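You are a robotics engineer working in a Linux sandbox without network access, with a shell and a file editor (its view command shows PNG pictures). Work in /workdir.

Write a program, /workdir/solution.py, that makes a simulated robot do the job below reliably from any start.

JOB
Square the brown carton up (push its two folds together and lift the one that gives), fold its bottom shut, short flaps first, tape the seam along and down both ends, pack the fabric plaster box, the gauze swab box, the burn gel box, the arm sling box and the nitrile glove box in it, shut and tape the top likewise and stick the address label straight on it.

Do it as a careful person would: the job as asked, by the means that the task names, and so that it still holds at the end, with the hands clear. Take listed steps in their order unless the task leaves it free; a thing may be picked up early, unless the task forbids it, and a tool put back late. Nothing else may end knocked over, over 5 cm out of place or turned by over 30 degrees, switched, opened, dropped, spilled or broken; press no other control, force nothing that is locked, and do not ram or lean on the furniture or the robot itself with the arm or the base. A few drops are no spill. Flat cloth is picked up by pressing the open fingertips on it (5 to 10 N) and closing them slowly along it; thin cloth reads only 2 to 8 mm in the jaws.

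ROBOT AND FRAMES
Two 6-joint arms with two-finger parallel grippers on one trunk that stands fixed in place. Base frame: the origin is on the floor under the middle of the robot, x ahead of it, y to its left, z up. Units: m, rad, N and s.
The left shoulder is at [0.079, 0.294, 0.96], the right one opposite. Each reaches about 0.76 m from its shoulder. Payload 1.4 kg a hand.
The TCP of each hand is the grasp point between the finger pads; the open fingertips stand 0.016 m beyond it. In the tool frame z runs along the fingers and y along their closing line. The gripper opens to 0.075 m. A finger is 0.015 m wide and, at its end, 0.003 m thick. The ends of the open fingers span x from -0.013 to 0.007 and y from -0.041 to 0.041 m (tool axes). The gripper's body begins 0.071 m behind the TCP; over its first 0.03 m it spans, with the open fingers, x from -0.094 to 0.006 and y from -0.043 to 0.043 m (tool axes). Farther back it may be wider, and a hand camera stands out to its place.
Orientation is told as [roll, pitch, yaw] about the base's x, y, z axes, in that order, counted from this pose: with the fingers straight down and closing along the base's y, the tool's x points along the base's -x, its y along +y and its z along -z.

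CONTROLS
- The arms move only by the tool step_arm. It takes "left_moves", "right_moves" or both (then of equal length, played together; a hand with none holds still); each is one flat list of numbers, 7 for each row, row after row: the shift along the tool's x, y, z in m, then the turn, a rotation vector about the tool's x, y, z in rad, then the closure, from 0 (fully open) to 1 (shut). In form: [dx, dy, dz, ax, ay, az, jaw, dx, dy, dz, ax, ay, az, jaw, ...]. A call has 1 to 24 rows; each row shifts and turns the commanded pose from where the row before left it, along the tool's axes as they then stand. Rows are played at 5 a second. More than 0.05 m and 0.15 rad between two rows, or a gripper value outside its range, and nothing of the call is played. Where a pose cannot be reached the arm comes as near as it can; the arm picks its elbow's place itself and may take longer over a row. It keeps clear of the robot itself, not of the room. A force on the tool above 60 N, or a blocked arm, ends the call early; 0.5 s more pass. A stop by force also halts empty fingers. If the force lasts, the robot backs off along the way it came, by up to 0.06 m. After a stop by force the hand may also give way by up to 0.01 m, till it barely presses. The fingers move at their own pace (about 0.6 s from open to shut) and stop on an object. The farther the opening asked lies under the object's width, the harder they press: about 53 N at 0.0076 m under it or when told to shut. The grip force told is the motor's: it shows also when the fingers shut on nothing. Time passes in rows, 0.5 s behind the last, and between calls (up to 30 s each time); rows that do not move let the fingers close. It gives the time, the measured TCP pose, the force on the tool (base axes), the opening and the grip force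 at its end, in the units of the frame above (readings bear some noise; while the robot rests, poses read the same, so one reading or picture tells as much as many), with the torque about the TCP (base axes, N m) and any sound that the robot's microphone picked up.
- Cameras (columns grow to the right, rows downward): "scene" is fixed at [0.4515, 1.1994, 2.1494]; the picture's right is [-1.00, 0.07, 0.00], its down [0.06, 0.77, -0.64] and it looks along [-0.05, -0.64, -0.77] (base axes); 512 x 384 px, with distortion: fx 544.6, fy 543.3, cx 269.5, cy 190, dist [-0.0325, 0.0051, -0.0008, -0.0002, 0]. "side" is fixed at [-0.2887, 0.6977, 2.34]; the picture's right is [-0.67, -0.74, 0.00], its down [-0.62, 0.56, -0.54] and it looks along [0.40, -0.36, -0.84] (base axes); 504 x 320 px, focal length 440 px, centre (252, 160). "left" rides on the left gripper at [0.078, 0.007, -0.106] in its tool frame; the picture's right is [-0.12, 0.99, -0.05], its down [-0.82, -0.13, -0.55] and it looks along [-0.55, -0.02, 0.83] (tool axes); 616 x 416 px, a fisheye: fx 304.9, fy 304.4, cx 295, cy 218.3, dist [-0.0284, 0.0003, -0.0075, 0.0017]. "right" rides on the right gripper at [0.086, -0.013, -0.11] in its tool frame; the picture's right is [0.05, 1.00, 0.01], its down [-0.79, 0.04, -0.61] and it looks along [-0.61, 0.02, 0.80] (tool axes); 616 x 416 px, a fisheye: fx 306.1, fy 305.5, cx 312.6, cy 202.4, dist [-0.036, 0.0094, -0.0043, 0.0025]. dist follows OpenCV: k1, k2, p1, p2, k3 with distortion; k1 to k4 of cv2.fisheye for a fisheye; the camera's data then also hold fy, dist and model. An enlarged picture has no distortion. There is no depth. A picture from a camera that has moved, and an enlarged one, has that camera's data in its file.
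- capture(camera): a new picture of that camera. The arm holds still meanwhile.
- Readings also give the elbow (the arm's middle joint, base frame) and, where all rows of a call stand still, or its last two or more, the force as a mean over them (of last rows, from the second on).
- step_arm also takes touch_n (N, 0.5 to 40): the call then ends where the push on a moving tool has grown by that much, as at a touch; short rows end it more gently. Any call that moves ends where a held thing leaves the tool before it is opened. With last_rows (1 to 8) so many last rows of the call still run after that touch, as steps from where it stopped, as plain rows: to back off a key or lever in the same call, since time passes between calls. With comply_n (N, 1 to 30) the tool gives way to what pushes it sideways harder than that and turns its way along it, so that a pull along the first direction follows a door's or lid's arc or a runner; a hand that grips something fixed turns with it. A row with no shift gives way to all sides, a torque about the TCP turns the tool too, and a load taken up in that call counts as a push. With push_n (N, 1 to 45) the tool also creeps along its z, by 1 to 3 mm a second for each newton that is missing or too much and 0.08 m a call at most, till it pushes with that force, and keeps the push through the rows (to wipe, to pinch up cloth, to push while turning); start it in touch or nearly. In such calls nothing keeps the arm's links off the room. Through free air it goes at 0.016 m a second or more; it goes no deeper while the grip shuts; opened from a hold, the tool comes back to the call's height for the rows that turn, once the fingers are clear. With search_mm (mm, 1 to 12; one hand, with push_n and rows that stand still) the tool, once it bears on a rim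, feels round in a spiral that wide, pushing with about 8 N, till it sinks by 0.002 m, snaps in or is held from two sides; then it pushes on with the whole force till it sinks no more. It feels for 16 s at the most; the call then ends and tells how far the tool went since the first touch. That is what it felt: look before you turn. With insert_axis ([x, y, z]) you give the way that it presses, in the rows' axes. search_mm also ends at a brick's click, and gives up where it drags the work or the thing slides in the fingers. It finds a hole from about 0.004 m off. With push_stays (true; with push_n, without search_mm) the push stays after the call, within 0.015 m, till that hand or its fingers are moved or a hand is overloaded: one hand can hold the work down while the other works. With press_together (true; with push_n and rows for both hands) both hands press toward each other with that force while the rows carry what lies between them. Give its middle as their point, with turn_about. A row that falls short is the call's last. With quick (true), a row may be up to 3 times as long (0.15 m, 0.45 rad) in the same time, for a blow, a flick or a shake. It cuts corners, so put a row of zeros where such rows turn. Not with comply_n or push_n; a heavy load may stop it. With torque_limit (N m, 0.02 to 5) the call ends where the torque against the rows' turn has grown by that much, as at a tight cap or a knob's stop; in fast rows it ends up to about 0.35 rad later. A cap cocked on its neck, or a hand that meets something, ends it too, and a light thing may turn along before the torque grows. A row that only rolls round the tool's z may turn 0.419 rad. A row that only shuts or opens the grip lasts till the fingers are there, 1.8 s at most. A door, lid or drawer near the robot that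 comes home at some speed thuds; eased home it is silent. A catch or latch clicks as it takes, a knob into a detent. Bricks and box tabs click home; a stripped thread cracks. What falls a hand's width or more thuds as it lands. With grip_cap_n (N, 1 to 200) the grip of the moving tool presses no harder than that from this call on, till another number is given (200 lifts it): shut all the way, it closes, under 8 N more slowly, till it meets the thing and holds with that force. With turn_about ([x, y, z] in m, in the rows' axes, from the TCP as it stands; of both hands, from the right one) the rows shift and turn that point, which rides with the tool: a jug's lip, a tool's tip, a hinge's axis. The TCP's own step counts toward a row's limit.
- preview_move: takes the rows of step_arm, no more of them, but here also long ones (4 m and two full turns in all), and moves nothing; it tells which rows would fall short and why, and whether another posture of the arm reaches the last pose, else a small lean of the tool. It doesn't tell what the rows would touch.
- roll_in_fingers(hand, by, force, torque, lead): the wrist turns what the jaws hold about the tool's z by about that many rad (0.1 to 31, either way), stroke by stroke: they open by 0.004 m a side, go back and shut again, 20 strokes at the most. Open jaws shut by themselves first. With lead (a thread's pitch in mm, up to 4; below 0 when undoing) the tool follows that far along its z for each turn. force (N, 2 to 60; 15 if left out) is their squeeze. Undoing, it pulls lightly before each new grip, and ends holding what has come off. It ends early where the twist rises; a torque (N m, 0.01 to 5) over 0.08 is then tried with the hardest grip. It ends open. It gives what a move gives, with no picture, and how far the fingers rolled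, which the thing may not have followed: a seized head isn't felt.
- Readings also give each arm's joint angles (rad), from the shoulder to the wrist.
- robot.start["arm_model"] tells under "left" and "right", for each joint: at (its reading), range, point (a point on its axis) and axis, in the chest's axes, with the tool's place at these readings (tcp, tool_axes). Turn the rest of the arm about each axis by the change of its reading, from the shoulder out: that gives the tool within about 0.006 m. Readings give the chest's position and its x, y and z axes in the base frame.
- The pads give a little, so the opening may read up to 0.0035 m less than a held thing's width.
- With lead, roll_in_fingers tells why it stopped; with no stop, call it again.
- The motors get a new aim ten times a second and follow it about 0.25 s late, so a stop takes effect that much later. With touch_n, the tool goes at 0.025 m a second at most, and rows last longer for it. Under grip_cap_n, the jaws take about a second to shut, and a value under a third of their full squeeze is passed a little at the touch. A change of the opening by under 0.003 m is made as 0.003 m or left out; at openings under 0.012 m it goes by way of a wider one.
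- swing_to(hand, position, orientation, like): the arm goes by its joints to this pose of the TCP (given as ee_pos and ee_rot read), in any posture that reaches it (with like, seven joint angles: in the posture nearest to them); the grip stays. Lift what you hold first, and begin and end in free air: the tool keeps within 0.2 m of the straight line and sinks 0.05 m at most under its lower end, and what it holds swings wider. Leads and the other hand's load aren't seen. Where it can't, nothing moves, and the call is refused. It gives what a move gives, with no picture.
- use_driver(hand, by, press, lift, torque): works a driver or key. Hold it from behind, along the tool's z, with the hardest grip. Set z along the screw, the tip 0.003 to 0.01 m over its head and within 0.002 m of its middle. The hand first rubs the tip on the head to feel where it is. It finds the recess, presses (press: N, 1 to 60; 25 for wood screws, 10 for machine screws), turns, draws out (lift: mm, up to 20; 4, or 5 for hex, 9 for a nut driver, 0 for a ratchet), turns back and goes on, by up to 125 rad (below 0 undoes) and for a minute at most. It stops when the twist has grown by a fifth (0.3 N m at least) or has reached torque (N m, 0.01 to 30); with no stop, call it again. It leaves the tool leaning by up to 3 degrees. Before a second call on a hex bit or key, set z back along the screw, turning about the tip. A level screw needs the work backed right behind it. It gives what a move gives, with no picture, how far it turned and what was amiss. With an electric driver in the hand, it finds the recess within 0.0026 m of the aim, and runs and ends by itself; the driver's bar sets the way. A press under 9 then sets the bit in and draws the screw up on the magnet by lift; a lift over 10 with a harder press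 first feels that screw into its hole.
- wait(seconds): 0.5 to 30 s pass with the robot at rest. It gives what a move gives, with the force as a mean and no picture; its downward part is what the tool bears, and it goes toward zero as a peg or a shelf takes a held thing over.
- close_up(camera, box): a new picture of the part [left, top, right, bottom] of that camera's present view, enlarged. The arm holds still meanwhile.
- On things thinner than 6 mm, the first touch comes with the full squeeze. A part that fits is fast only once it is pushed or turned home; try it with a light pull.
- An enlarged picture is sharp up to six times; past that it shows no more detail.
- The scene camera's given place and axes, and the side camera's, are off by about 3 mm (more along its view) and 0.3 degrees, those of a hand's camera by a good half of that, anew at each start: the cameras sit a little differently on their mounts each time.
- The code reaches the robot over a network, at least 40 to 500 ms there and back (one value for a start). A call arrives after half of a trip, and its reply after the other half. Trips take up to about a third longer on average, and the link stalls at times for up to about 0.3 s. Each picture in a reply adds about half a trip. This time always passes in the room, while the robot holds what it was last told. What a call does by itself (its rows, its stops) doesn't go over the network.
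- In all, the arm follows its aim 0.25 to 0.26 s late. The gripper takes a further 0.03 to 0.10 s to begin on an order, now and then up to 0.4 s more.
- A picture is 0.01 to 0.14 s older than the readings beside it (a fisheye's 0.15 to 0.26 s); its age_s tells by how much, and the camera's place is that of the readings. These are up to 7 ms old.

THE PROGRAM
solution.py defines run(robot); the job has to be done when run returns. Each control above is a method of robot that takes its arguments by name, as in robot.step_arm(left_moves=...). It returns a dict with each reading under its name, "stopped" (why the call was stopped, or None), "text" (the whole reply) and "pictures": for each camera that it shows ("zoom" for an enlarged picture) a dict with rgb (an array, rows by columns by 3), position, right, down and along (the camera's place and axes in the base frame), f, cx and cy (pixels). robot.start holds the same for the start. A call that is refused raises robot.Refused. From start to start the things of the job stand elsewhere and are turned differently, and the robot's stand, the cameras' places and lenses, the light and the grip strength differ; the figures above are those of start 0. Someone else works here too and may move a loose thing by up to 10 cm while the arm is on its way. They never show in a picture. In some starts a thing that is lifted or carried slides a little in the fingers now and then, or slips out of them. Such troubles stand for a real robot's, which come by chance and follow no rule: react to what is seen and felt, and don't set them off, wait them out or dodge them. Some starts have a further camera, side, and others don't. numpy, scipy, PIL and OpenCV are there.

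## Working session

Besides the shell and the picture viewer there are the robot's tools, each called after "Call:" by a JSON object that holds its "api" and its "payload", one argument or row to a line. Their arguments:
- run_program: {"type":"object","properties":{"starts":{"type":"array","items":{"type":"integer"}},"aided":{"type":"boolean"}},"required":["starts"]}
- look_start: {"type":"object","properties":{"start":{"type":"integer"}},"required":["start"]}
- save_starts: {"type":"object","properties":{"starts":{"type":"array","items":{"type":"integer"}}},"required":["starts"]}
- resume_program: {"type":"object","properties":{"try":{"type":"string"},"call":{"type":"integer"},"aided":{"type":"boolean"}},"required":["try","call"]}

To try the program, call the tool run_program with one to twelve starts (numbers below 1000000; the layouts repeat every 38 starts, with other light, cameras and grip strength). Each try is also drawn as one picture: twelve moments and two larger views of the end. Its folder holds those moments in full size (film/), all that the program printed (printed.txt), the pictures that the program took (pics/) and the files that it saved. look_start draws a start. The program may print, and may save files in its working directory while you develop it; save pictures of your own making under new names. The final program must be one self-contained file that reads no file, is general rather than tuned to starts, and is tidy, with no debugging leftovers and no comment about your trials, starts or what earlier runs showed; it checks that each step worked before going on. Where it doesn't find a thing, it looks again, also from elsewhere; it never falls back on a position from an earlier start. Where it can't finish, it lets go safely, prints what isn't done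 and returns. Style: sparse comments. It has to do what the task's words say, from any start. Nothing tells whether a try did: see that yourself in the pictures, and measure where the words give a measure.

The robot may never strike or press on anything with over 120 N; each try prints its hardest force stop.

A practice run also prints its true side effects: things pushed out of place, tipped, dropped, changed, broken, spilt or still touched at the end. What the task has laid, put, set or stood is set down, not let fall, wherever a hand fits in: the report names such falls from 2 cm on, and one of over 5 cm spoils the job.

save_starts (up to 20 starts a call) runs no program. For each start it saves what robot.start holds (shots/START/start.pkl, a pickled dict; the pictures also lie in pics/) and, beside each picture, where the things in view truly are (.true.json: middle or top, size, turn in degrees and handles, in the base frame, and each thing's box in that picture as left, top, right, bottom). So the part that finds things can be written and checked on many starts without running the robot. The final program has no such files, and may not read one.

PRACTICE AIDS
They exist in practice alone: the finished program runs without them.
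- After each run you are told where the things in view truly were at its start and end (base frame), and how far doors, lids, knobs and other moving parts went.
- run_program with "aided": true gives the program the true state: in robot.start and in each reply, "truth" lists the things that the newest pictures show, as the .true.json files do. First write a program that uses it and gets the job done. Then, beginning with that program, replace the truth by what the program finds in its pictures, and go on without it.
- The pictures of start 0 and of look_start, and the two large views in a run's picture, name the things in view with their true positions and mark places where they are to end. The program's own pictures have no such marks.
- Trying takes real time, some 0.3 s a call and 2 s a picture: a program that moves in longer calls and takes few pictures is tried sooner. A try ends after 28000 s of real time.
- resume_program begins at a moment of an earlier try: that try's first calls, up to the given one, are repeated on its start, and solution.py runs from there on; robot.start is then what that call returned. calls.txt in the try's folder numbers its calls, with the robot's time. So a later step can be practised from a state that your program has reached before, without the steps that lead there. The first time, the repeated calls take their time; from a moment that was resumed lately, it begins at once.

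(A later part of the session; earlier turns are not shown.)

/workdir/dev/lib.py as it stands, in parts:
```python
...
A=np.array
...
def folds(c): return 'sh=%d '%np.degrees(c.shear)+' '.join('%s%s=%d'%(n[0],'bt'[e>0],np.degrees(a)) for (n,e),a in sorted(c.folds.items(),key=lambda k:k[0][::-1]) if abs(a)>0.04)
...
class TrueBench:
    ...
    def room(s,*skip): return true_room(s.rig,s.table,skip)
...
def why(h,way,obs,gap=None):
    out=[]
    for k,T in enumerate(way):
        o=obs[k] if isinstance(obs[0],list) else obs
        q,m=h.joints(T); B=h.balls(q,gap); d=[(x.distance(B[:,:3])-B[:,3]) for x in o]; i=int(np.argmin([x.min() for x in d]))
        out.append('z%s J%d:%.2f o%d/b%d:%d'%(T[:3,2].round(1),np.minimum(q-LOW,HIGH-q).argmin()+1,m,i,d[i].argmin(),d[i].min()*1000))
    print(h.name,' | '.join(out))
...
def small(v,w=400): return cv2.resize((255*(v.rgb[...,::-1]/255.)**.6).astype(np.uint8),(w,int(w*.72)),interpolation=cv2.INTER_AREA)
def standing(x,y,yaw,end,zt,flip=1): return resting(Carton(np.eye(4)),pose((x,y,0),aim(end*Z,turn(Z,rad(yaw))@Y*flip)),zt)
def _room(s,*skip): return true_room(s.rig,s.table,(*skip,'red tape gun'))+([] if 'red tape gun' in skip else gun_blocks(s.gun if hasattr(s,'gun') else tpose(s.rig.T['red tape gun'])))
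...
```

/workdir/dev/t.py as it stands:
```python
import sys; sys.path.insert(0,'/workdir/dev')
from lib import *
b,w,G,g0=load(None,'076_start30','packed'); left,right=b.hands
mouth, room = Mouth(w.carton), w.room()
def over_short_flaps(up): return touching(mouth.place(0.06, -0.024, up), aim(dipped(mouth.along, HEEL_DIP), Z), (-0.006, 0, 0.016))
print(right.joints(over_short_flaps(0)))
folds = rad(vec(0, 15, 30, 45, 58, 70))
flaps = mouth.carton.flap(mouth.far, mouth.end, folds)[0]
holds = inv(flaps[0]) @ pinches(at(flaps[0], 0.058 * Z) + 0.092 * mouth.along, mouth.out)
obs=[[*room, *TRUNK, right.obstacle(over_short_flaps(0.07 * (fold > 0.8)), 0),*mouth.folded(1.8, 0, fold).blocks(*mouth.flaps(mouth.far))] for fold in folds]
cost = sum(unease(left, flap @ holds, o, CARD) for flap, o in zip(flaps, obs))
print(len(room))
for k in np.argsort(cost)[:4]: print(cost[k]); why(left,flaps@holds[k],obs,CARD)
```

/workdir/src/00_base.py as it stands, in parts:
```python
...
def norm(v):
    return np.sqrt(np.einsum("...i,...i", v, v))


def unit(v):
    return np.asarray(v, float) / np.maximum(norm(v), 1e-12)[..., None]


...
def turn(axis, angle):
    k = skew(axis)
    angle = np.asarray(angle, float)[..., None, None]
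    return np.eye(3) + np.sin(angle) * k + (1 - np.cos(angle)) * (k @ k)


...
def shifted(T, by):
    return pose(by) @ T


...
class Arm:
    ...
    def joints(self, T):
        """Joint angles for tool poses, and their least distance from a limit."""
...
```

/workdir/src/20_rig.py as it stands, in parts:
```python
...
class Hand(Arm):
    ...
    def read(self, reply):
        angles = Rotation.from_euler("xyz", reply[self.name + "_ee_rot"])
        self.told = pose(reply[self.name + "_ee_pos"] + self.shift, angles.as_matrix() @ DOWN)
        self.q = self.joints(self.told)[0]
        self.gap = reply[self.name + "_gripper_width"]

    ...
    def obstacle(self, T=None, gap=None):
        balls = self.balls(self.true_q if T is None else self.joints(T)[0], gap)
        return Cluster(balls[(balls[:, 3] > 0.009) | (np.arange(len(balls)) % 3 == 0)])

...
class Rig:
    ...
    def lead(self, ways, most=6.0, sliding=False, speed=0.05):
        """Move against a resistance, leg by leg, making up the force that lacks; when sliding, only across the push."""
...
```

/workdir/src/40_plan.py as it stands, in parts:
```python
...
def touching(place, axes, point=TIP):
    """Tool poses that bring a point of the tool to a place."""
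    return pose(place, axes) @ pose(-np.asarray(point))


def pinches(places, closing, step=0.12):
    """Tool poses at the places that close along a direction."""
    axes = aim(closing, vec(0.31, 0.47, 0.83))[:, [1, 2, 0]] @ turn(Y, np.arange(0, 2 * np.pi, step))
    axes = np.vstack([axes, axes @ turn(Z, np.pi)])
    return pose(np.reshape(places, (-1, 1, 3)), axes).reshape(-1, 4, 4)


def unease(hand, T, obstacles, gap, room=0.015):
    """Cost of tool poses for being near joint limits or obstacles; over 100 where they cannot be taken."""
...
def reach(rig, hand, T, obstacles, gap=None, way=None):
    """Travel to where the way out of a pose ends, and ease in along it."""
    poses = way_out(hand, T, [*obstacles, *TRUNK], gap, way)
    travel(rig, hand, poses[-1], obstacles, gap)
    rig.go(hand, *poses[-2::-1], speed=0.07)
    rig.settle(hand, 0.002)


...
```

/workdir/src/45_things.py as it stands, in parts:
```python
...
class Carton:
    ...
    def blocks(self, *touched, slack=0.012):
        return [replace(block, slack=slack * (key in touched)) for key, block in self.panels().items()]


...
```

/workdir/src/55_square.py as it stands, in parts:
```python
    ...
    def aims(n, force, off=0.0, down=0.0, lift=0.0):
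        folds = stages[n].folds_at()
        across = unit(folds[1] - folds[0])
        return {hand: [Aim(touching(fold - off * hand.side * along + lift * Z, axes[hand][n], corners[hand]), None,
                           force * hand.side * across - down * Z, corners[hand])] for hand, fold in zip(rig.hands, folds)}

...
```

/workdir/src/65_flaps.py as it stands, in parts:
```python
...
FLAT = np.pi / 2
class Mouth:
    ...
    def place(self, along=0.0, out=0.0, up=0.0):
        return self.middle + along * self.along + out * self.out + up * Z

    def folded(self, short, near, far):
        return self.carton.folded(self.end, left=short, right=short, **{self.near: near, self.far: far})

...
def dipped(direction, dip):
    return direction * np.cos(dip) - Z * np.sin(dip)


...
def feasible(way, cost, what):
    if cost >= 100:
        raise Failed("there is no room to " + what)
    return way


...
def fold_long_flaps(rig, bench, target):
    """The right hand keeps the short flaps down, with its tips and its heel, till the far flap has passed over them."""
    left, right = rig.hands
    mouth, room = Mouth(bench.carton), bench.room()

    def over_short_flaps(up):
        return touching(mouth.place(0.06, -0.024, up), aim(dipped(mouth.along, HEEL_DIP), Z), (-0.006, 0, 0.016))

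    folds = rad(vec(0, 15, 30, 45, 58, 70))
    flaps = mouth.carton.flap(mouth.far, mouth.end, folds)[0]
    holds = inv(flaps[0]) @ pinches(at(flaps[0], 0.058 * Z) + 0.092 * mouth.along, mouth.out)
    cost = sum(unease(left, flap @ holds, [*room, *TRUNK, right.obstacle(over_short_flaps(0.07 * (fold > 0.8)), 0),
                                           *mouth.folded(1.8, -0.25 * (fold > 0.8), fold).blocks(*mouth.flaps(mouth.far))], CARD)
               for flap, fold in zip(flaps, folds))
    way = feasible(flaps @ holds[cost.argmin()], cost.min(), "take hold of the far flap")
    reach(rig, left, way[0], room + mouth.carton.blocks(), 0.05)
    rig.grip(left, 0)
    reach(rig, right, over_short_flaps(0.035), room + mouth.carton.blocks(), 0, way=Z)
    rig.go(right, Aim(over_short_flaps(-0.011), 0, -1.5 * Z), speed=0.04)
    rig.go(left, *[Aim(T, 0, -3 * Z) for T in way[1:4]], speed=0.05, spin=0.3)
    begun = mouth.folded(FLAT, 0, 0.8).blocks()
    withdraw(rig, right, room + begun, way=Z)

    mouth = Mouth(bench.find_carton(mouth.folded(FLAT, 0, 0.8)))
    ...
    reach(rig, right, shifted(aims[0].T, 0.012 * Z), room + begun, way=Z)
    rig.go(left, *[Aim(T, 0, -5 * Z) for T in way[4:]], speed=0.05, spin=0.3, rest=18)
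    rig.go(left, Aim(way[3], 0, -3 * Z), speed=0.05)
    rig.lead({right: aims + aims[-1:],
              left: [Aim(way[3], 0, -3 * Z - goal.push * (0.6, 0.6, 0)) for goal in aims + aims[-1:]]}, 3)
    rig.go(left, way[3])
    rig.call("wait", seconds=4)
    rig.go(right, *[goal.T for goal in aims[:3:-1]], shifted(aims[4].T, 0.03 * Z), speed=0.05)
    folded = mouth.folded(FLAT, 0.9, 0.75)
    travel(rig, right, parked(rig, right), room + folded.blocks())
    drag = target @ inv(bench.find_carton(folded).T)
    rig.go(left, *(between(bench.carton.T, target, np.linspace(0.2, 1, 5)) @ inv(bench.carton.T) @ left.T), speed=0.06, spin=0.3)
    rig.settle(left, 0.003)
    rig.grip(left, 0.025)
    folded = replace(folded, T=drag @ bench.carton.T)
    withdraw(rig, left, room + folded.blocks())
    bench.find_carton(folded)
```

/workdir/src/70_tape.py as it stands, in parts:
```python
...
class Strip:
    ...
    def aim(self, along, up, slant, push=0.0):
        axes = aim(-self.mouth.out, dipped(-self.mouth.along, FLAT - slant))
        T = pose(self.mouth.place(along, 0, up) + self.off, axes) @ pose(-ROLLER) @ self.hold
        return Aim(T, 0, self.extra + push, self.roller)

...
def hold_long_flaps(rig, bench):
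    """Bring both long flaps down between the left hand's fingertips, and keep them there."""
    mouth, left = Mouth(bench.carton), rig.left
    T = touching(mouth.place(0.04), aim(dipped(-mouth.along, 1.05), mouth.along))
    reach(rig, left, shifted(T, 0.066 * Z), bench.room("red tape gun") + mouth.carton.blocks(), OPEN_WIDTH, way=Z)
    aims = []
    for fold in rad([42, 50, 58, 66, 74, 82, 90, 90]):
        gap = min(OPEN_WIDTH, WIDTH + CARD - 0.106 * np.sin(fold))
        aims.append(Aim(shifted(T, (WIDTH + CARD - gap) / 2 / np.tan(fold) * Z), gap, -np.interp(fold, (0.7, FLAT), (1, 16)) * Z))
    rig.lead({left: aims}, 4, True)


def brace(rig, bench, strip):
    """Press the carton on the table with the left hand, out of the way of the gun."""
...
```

```bash
cd /workdir && cat >> dev/t.py <<'E'
print()
for k in range(len(holds)):
    T=flaps@holds[k]; m=left.joints(T)[1]
    if m[:4].min()>0: print(k,(T[0][:3,2]@A([mouth.along,mouth.out,Z]).T).round(2),end=' '); why(left,T[[0,3,4,5]],[obs[i] for i in(0,3,4,5)],CARD)
E
python3 dev/t.py | tail -n +12
```

```text
17 [-0.99 -0.   -0.1 ] left z[ 0.4 -0.9 -0.1] J4:0.48 o19/b44:11 | z[ 0.4 -0.9 -0.1] J4:0.06 o19/b44:11 | z[ 0.4 -0.9 -0.1] J4:-0.11 o19/b44:11 | z[ 0.5 -0.9 -0. ] J4:-0.26 o28/b59:7
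18 [-0.98 -0.   -0.22] left z[ 0.4 -0.9 -0.2] J5:0.60 o19/b44:11 | z[ 0.5 -0.8 -0.2] J4:0.24 o19/b44:11 | z[ 0.5 -0.8 -0.1] J4:0.01 o19/b44:11 | z[ 0.6 -0.8 -0.1] J4:-0.21 o28/b59:8
19 [-0.94 -0.   -0.33] left z[ 0.4 -0.9 -0.3] J5:0.67 o19/b44:11 | z[ 0.6 -0.8 -0.2] J4:0.41 o19/b44:11 | z[ 0.6 -0.8 -0.2] J4:0.12 o25/b68:7 | z[ 0.6 -0.8 -0.1] J4:-0.14 o25/b68:4
20 [-0.9  -0.   -0.44] left z[ 0.3 -0.8 -0.4] J5:0.74 o19/b49:11 | z[ 0.6 -0.7 -0.3] J3:0.50 o19/b49:11 | z[ 0.7 -0.7 -0.2] J4:0.25 o25/b68:-3 | z[ 0.7 -0.7 -0.2] J4:-0.06 o25/b68:-7
21 [-0.84 -0.   -0.55] left z[ 0.3 -0.8 -0.5] J5:0.83 o19/b49:11 | z[ 0.7 -0.6 -0.4] J3:0.54 o19/b49:11 | z[ 0.7 -0.6 -0.3] J4:0.38 o25/b68:-5 | z[ 0.8 -0.6 -0.2] J4:0.03 o25/b68:-11
22 [-0.76 -0.   -0.64] left z[ 0.3 -0.7 -0.6] J5:0.92 o19/b54:11 | z[ 0.7 -0.5 -0.5] J3:0.60 o25/b73:8 | z[ 0.8 -0.5 -0.3] J3:0.50 o25/b73:-5 | z[ 0.8 -0.5 -0.2] J4:0.14 o25/b68:-11
23 [-0.68 -0.   -0.73] left z[ 0.3 -0.6 -0.7] J5:1.01 o19/b48:11 | z[ 0.7 -0.4 -0.5] J3:0.68 o25/b73:6 | z[ 0.8 -0.4 -0.4] J3:0.56 o25/b73:-13 | z[ 0.9 -0.4 -0.3] J4:0.26 o25/b78:-15
24 [-0.59 -0.   -0.81] left z[ 0.2 -0.5 -0.8] J4:0.93 o19/b59:11 | z[ 0.7 -0.3 -0.6] J3:0.76 o16/b82:-5 | z[ 0.9 -0.3 -0.4] J3:0.64 o25/b73:-13 | z[ 0.9 -0.3 -0.3] J4:0.39 o25/b87:-16
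25 [-0.49 -0.   -0.87] left z[ 0.2 -0.5 -0.9] J4:0.76 o19/b3:11 | z[ 0.8 -0.2 -0.6] J3:0.87 o16/b82:-15 | z[ 0.9 -0.2 -0.5] J3:0.73 o25/b87:-18 | z[ 0.9 -0.1 -0.3] J4:0.54 o25/b87:-25
26 [-0.38 -0.   -0.92] left z[ 0.1 -0.4 -0.9] J4:0.60 o19/b53:11 | z[ 0.7 -0.1 -0.7] J3:0.98 o16/b82:-18 | z[ 0.9 -0.1 -0.5] J3:0.84 o25/b87:-18 | z[ 0.9 -0.  -0.3] J5:0.70 o25/b87:-25
27 [-0.27 -0.   -0.96] left z[ 0.1 -0.2 -1. ] J4:0.42 o19/b53:11 | z[ 0.7  0.  -0.7] J5:0.97 o16/b82:-12 | z[ 0.9  0.1 -0.5] J5:0.75 o25/b87:-18 | z[ 0.9  0.1 -0.3] J5:0.58 o25/b87:-26
28 [-0.15 -0.   -0.99] left z[ 0.1 -0.1 -1. ] J4:0.21 o19/b52:11 | z[ 0.7  0.1 -0.7] J5:0.89 o16/b104:-9 | z[ 0.8  0.2 -0.5] J5:0.67 o25/b87:-19 | z[ 0.9  0.2 -0.3] J5:0.48 o25/b87:-28
```

```bash
cd /workdir && python3 - <<'E'
s=open('/workdir/src/65_flaps.py').read()
s=s.replace("*mouth.folded(1.8, -0.25 * (fold > 0.8), fold).blocks(*mouth.flaps(mouth.far))], CARD)","*mouth.folded(1.8, 0, fold).blocks(*mouth.flaps(mouth.far))], CARD)")
s=s.replace("folds = rad(vec(0, 15, 30, 45, 58, 70))","folds = rad(vec(0, 15, 30, 45, 57, 67))")
s=s.replace("pinches(at(flaps[0], 0.058 * Z) + 0.092 * mouth.along, mouth.out)","pinches(at(flaps[0], 0.06 * Z) + 0.1 * mouth.along, mouth.out, 0.05)")
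open('/workdir/src/65_flaps.py','w').write(s)
E
dev/dry
```

```text
short sh=88 bb=90 fb=90 lb=89 rb=89 lt=77 rt=77 c[442 -41 796] x[ 0.37 -0.93 -0.  ] z[-0. -0.  1.] L[ 0. -0. -0.] R[-0. -0.  0.]Traceback (most recent call last):
  File "<string>", line 1, in <module>
    import sys; sys.path.insert(0,'/workdir'); import solution; solution.run(None)
                                                                ~~~~~~~~~~~~^^^^^^
  File "/workdir/solution.py", line 10, in run
    fold_long_flaps(b,w,standing(.43,-.07,35,TOP,w.table,-1).T); st('long')
    ~~~~~~~~~~~~~~~^^^^^^^^^^^^^^^^^^^^^^^^^^^^^^^^^^^^^^^^^^^^
  File "/workdir/src/65_flaps.py", line 102, in fold_long_flaps
    way = feasible(flaps @ holds[cost.argmin()], cost.min(), "take hold of the far flap")
  File "/workdir/src/65_flaps.py", line 46, in feasible
    raise Failed("there is no room to " + what)
lib.Failed: there is no room to take hold of the far flap
```

```bash
cd /workdir && python3 - <<'E'
s=open('/workdir/src/65_flaps.py').read()
a=s.index("    folds = rad(vec(0, 15, 30, 45, 57, 67))"); z=s.index("    reach(rig, left, way[0]")
s=s[:a]+'''    folds = rad(vec(0, 15, 30, 45, 55, 63, 70))
    flaps = mouth.carton.flap(mouth.far, mouth.end, folds)[0]
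    holds = inv(flaps[0]) @ pinches(at(flaps[0], 0.058 * Z) + 0.095 * mouth.along, mouth.out, 0.06)
    costs = np.array([unease(left, flap @ holds, [*room, *TRUNK, right.obstacle(over_short_flaps(0.07 * (fold > 0.8)), 0),
                                                  *mouth.folded(1.8, 0, fold).blocks(*mouth.flaps(mouth.far))], CARD)
                      for flap, fold in zip(flaps, folds)])
    k = np.argmin(costs[:5].sum(axis=0) + np.minimum(costs[5:], 8).sum(axis=0))
    way = feasible(flaps @ holds[k], costs[:5, k].max(), "take hold of the far flap")[costs[:, k] < 100]
    far = 0.58 * folds[len(way) - 1]
'''+s[z:]
s=s.replace("folded = mouth.folded(FLAT, 0.9, 0.75)","folded = mouth.folded(FLAT, 0.9, far)")
open('/workdir/src/65_flaps.py','w').write(s)
s=open('/workdir/src/70_tape.py').read()
a=s.index("    T = touching(mouth.place(0.04)"); z=s.index("    rig.lead({left: aims}, 4, True)")
s=s[:a]+'''    aims = []
    for share in (*np.linspace(0, 1, 7), 1):
        near, far = (at(mouth.carton.flap(*flap, share * FLAT + (1 - share) * mouth.carton.folds[flap])[0], (0, CARD / 2, 0.053))
                     for flap in mouth.flaps(mouth.near, mouth.far))
        axes = turn(mouth.along, np.arcsin(unit(near - far)[2])) @ aim(dipped(-mouth.along, 1.05), mouth.along)
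        aims.append(Aim(touching((near + far) / 2 + 0.04 * mouth.along, axes), min(OPEN_WIDTH, norm(far - near)), -(1.5 + 14.5 * share) * Z))
    reach(rig, left, shifted(aims[0].T, 0.026 * Z), bench.room("red tape gun") + mouth.carton.blocks(), OPEN_WIDTH, way=Z)
'''+s[z:]
open('/workdir/src/70_tape.py','w').write(s)
E
dev/dry
```

```text
short sh=88 bb=90 fb=90 lb=89 rb=89 lt=77 rt=77 c[442 -41 796] x[ 0.37 -0.93 -0.  ] z[-0. -0.  1.] L[ 0. -0. -0.] R[-0. -0.  0.]
long sh=88 bb=90 fb=90 lb=89 rb=89 bt=51 ft=36 lt=90 rt=90 c[430 -70 871] x[ 0.57 -0.82  0.  ] z[ 0. -0.  1.] L[ 0. -0. -0.] R[-0.  0.  0.]
  ! limit right 4 5 [-0.1   0.43  2.32  0.3   0.17 -2.09] -0.03
  ! limit right 0 1 [-0.1   0.43  2.32  0.3   0.17 -2.09] -0.03
  ! limit right 0 1 [-0.1   0.24  2.25  0.55  0.17 -2.09] -0.03
roll 0 True 693
 sh=88 bb=90 fb=90 lb=89 rb=89 bt=90 ft=90 lt=90 rt=90 c[430 -70 871] x[ 0.57 -0.82  0.  ] z[ 0. -0.  1.] L[ 0.2  0.4 15.7] R[ 6.6 -3.2  1.1]
roll 1 True 704
 sh=88 bb=90 fb=90 lb=89 rb=89 bt=90 ft=90 lt=90 rt=90 c[430 -70 871] x[ 0.57 -0.82  0.  ] z[ 0. -0.  1.] L[ 0.2  0.4 15.7] R[-0.7 -0.2  5.7]
roll 1 True 727
 sh=88 bb=90 fb=90 lb=89 rb=89 bt=90 ft=90 lt=90 rt=90 c[430 -70 871] x[ 0.57 -0.82  0.  ] z[ 0. -0.  1.] L[-0.  0.  0.] R[-0.8 -2.1  4.7]
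roll 2 True 742
 sh=88 bb=90 fb=90 lb=89 rb=89 bt=90 ft=90 lt=90 rt=90 c[430 -70 871] x[ 0.57 -0.82  0.  ] z[ 0. -0.  1.] L[-0.1  0.  18. ] R[-2.3  5.2  1.5]
taped sh=88 bb=90 fb=90 lb=89 rb=89 bt=90 ft=90 lt=90 rt=90 c[430 -70 871] x[ 0.57 -0.82  0.  ] z[ 0. -0.  1.] L[-0.  0.  0.] R[ 0.1  0.2 -0. ]
  ! limit right 25 26 [-0.1   0.3   2.28  0.47  0.17 -2.09] -0.03
  ! limit right 0 1 [-0.1   0.43  2.32  0.3   0.17 -2.09] -0.03
  ! limit right 0 1 [-0.1   0.43  2.32  0.3   0.17 -2.09] -0.03
  ! limit right 0 1 [-0.1   0.43  2.32  0.3   0.17 -2.09] -0.03
```

```bash
cd /workdir && sed -i 's/return resting(Carton(np.eye(4)),pose((x,y,0),aim(end\*Z,turn(Z,rad(yaw))@Y\*flip)),zt)/return resting(Carton(np.eye(4),folds={(n,BOTTOM):FLAT*(end>0) for n in WALLS}),pose((x,y,0),aim(end*Z,turn(Z,rad(yaw))@Y*flip)),zt)/' dev/lib.py && dev/dry | grep -v -- '-2.09' | cut -c1-110
```

```text
short sh=88 bb=90 fb=90 lb=89 rb=89 lt=77 rt=77 c[442 -41 796] x[ 0.37 -0.93 -0.  ] z[-0. -0.  1.] L[ 0. -0. -
long sh=88 bb=90 fb=90 lb=89 rb=89 bt=51 ft=36 lt=90 rt=90 c[430 -70 796] x[ 0.57 -0.82  0.  ] z[ 0. -0.  1.] 
roll 0 True 693
 sh=88 bb=90 fb=90 lb=89 rb=89 bt=90 ft=90 lt=90 rt=90 c[430 -70 796] x[ 0.57 -0.82  0.  ] z[ 0. -0.  1.] L[ 0
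roll 1 True 704
 sh=88 bb=90 fb=90 lb=89 rb=89 bt=90 ft=90 lt=90 rt=90 c[430 -70 796] x[ 0.57 -0.82  0.  ] z[ 0. -0.  1.] L[ 0
roll 1 True 727
 sh=88 bb=90 fb=90 lb=89 rb=89 bt=90 ft=90 lt=90 rt=90 c[430 -70 796] x[ 0.57 -0.82  0.  ] z[ 0. -0.  1.] L[-0
roll 2 True 742
 sh=88 bb=90 fb=90 lb=89 rb=89 bt=90 ft=90 lt=90 rt=90 c[430 -70 796] x[ 0.57 -0.82  0.  ] z[ 0. -0.  1.] L[-0
taped sh=88 bb=90 fb=90 lb=89 rb=89 bt=90 ft=90 lt=90 rt=90 c[430 -70 796] x[ 0.57 -0.82  0.  ] z[ 0. -0.  1.]
```

Call:
{"api": "resume_program", "payload": {
  "try": "076_start30",
  "call": 608,
  "aided": true
}}

```text
start 30: the program ran to its end; ended at 1065 s after 192 calls; force stops 0; side effects: none; picture: runs/077_start30/film.png
truly, at the start (base frame, m): brown carton middle [0.361, -0.005, 0.746], turned -88.0 degrees; fabric plaster box middle [0.604, -0.515, 0.756], turned -148.0 degrees; brown carton inside top [0.317, -0.007, 0.823], turned -88.0 degrees; gauze swab box middle [0.336, 0.217, 0.762], turned -99.0 degrees; burn gel box middle [0.359, 0.325, 0.758], turned -162.0 degrees; arm sling box middle [0.453, 0.254, 0.758], turned -43.0 degrees; nitrile glove box middle [0.254, -0.473, 0.759], turned 69.0 degrees; address label middle [0.66, 0.171, 0.819], turned -98.0 degrees; red tape gun middle [0.393, -0.344, 0.773], turned -47.0 degrees; brown carton right bottom flap middle [0.282, -0.192, 0.748], turned to -0.0 degrees (shut 90.0, open 0.0); brown carton right wall middle [0.367, -0.19, 0.748], turned to 2.0 degrees (shut 90.0, open 0.0); brown carton back bottom flap middle [0.277, -0.157, 0.754], turned to 0.0 degrees (shut 90.0, open 0.0); brown carton back wall middle [0.366, -0.155, 0.754], turned to 178.0 degrees (shut 90.0, open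 0.0); brown carton back top flap middle [0.455, -0.152, 0.754], turned to 0.0 degrees (shut 90.0, open 0.0)
truly, at the end (base frame, m): brown carton middle [0.492, -0.023, 0.796], turned -54.0 degrees; fabric plaster box middle [0.422, -0.088, 0.795], turned -148.0 degrees; gauze swab box middle [0.386, -0.052, 0.77], turned -63.0 degrees; burn gel box middle [0.491, -0.087, 0.765], turned 125.0 degrees; arm sling box middle [0.431, -0.121, 0.765], turned -43.0 degrees; nitrile glove box middle [0.432, -0.008, 0.766], turned -50.0 degrees; address label middle [0.66, 0.171, 0.819], turned -98.0 degrees; red tape gun middle [0.41, -0.439, 0.773], turned -68.0 degrees; brown carton right wall middle [0.497, -0.16, 0.796], turned to 88.5 degrees (shut 90.0, open 0.0); brown carton back wall middle [0.37, -0.117, 0.796], turned to 91.5 degrees (shut 90.0, open 0.0); brown carton right top flap middle [0.474, -0.13, 0.843], turned to 89.9 degrees (shut 90.0, open 0.0); brown carton right bottom flap middle [0.474, -0.13, 0.749], turned to 89.7 degrees (shut 90.0, open 0.0); brown carton back top flap middle [0.401, -0.094, 0.846], turned to 90.3 degrees (shut 90.0, open 0.0); brown carton front top flap middle [0.461, -0.046, 0.847], turned to 90.1 degrees (shut 90.0, open 0.0); brown carton front bottom flap middle [0.461, -0.046, 0.745], turned to 90.0 degrees (shut 90.0, open 0.0); brown carton left top flap middle [0.388, -0.01, 0.843], turned to 89.9 degrees (shut 90.0, open 0.0)
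truly, parts that move: brown carton right bottom flap turns from 90 (shut) to 0 (open) degrees: -0 at the start, -0 to 89.9 on the way, 89.7 at the end; brown carton right wall turns from 90 (shut) to 0 (open) degrees: 2 at the start, 2 to 88.5 on the way, 88.5 at the end; brown carton back bottom flap turns from 90 (shut) to 0 (open) degrees: 0 at the start, 0 to 90.2 on the way, 90 at the end; brown carton back wall turns from 90 (shut) to 0 (open) degrees: 178 at the start, 91.4 to 178 on the way, 91.5 at the end; brown carton back top flap turns from 90 (shut) to 0 (open) degrees: 0 at the start, -1 to 90.3 on the way, 90.3 at the end; brown carton left top flap turns from 90 (shut) to 0 (open) degrees: -0 at the start, -0 to 135.3 on the way, 89.9 at the end; brown carton right top flap turns from 90 (shut) to 0 (open) degrees: 0 at the start, 0 to 135 on the way, 89.9 at the end; brown carton front top flap turns from 90 (shut) to 0 (open) degrees: 0.8 at the start, 0.2 to 90.2 on the way, 90.1 at the end
short sh=88 bb=90 fb=90 lb=89 rb=89 lt=81 rt=81 c[442 -41 796] x[ 0.37 -0.93  0.  ] z[-0.  0.  1.] L[-0.2 -0.1 -0.5] R[ 0.1 -0.   0.8]
CK short 077_start30 call 638
long sh=88 bb=90 fb=90 lb=89 rb=89 bt=46 ft=34 lt=87 rt=87 c[432 -68 796] x[ 0.58 -0.81 -0.  ] z[-0. -0.  1.] L[-0.5  0.4  0.1] R[-0.4  0.3  1.7]
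  ! limit right 4 5 [-0.1   0.43  2.32  0.3   0.17 -2.09] -0.03
  ! limit right 0 1 [-0.1   0.43  2.32  0.3   0.17 -2.09] -0.03
  ! limit right 0 1 [-0.1   0.43  2.32  0.3   0.17 -2.09] -0.03
  ! limit right 0 1 [-0.1   0.43  2.32  0.3   0.17 -2.09] -0.03
  ! limit right 0 1 [-0.1   0.43  2.32  0.3   0.17 -2.09] -0.03
  ! limit right 0 1 [-0.1   0.24  2.25  0.55  0.17 -2.09] -0.03
CK gun 077_start30 call 694
roll 0 True 719
 sh=88 bb=90 fb=90 lb=89 rb=89 bt=90 ft=89 lt=90 rt=90 c[430 -69 796] x[ 0.59 -0.81  0.  ] z[0. 0. 1.] L[ 2.1  1.9 16.9] R[ 6.3 -3.4  1. ]
roll 1 True 733
 sh=88 bb=90 fb=90 lb=89 rb=89 bt=90 ft=90 lt=90 rt=90 c[430 -69 796] x[ 0.59 -0.81  0.  ] z[0. 0. 1.] L[ 2.1  1.9 16.9] R[-3.2 -2.5  5.7]
roll 1 True 759
 sh=88 bb=90 fb=90 lb=89 rb=89 bt=90 ft=90 lt=90 rt=90 c[430 -69 796] x[ 0.59 -0.81  0.  ] z[0. 0. 1.] L[ 0.   0.2 -0.6] R[-1.  -2.6  4.4]
roll 2 True 782
 sh=88 bb=90 fb=90 lb=89 rb=89 bt=90 ft=90 lt=90 rt=90 c[430 -68 796] x[ 0.59 -0.81 -0.  ] z[ 0. -0.  1.] L[ 0.6 -1.2 17.5] R[-3.4  6.1  1.8]
  SOUND 786 heard snap, rip
taped sh=88 bb=90 fb=90 lb=89 rb=89 bt=90 ft=90 lt=89 rt=89 c[430 -69 796] x[ 0.59 -0.81 -0.  ] z[-0. -0.  1.] L[ 0.   0.1 -2.9] R[-0.7 -0.3 -0.1]
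  ! limit right 26 27 [-0.1   0.3   2.28  0.47  0.17 -2.09] -0.03
  SOUND 795 heard snap
  ! limit right 0 1 [-0.1   0.43  2.32  0.3   0.17 -2.09] -0.03
  ! limit right 0 1 [-0.1   0.43  2.32  0.3   0.17 -2.09] -0.03
  ! limit right 0 1 [-0.1   0.43  2.32  0.3   0.17 -2.09] -0.03
CK taped 077_start30 call 800
```

```bash
cd /workdir && ls && ls src dev runs | tail -80 && wc src/*.py dev/lib.py && cat solution.py
```

```text
dev
pics
runs
shots
solution.py
src
start0
view
018_start8
019_start8
020_start8
021_start8
022_start8
023_start8
024_start8
025_start8
026_start8
027_start8
028_start8
029_start8
030_start8
031_start0
031_start1
031_start2
031_start3
031_start4
031_start5
032_start5
033_start16
033_start30
033_start9
034_start30
035_start30
036_start30
037_start30
038_start30
039_start30
040_start30
041_start30
042_start30
043_start30
044_start30
045_start30
046_start30
047_start30
048_start30
049_start30
050_start30
051_start30
052_start30
053_start30
054_start30
055_start30
056_start30
057_start30
058_start30
059_start30
060_start30
061_start30
062_start30
063_start30
064_start30
065_start30
066_start30
067_start30
068_start30
069_start30
070_start30
071_start30
072_start30
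073_start30
074_start30
075_start30
076_start30
077_start30

src:
00_base.py
10_space.py
20_rig.py
30_calib.py
40_plan.py
45_things.py
55_square.py
60_carton.py
65_flaps.py
70_tape.py
75_pack.py
  214  1016  7853 src/00_base.py
   70   363  2939 src/10_space.py
  252  1258 11320 src/20_rig.py
  179  1279  9655 src/30_calib.py
  157   889  7000 src/40_plan.py
   63   408  2809 src/45_things.py
   78   497  3788 src/55_square.py
  110   736  5713 src/60_carton.py
  131   877  7148 src/65_flaps.py
  146   887  7410 src/70_tape.py
  116   771  6150 src/75_pack.py
  166   786 11103 dev/lib.py
 1682  9767 82888 total
import sys; sys.path.insert(0,'/workdir/dev')
from lib import *
import lib
def run(robot):
    b,w,G,g0=load(robot,'076_start30','packed'); L,R=b.hands; c=w.carton; w.room()
    for h in b.hands: make_way(b,h,w.room()+c.blocks())
    ims=[]
    def st(t): print(t,cstate(b)); robot and ims.append(small(b.snap(w.carton.T[:3,3],.25),330)); robot and grid(ims,5)
    fold_short_flaps(b,w); st('short'); b.save('short',w,G,g0)
    fold_long_flaps(b,w,standing(.43,-.07,35,TOP,w.table,-1).T); st('long')
    travel(b,L,L.tool(ASIDE),w.room()+w.carton.blocks())
    spot=w.gun; take_gun(b,w,G); b.save('gun',w,G,g0)
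    roll=Strip.roll
    def r(s,*a): ok=roll(s,*a); print('roll',a[0],ok,b.n); st(''); return ok
    Strip.roll=r
    tape_seam(b,w,G); st('taped')
    lay_gun(b,w,G,spot)
    b.save('taped',w,G,g0)
```

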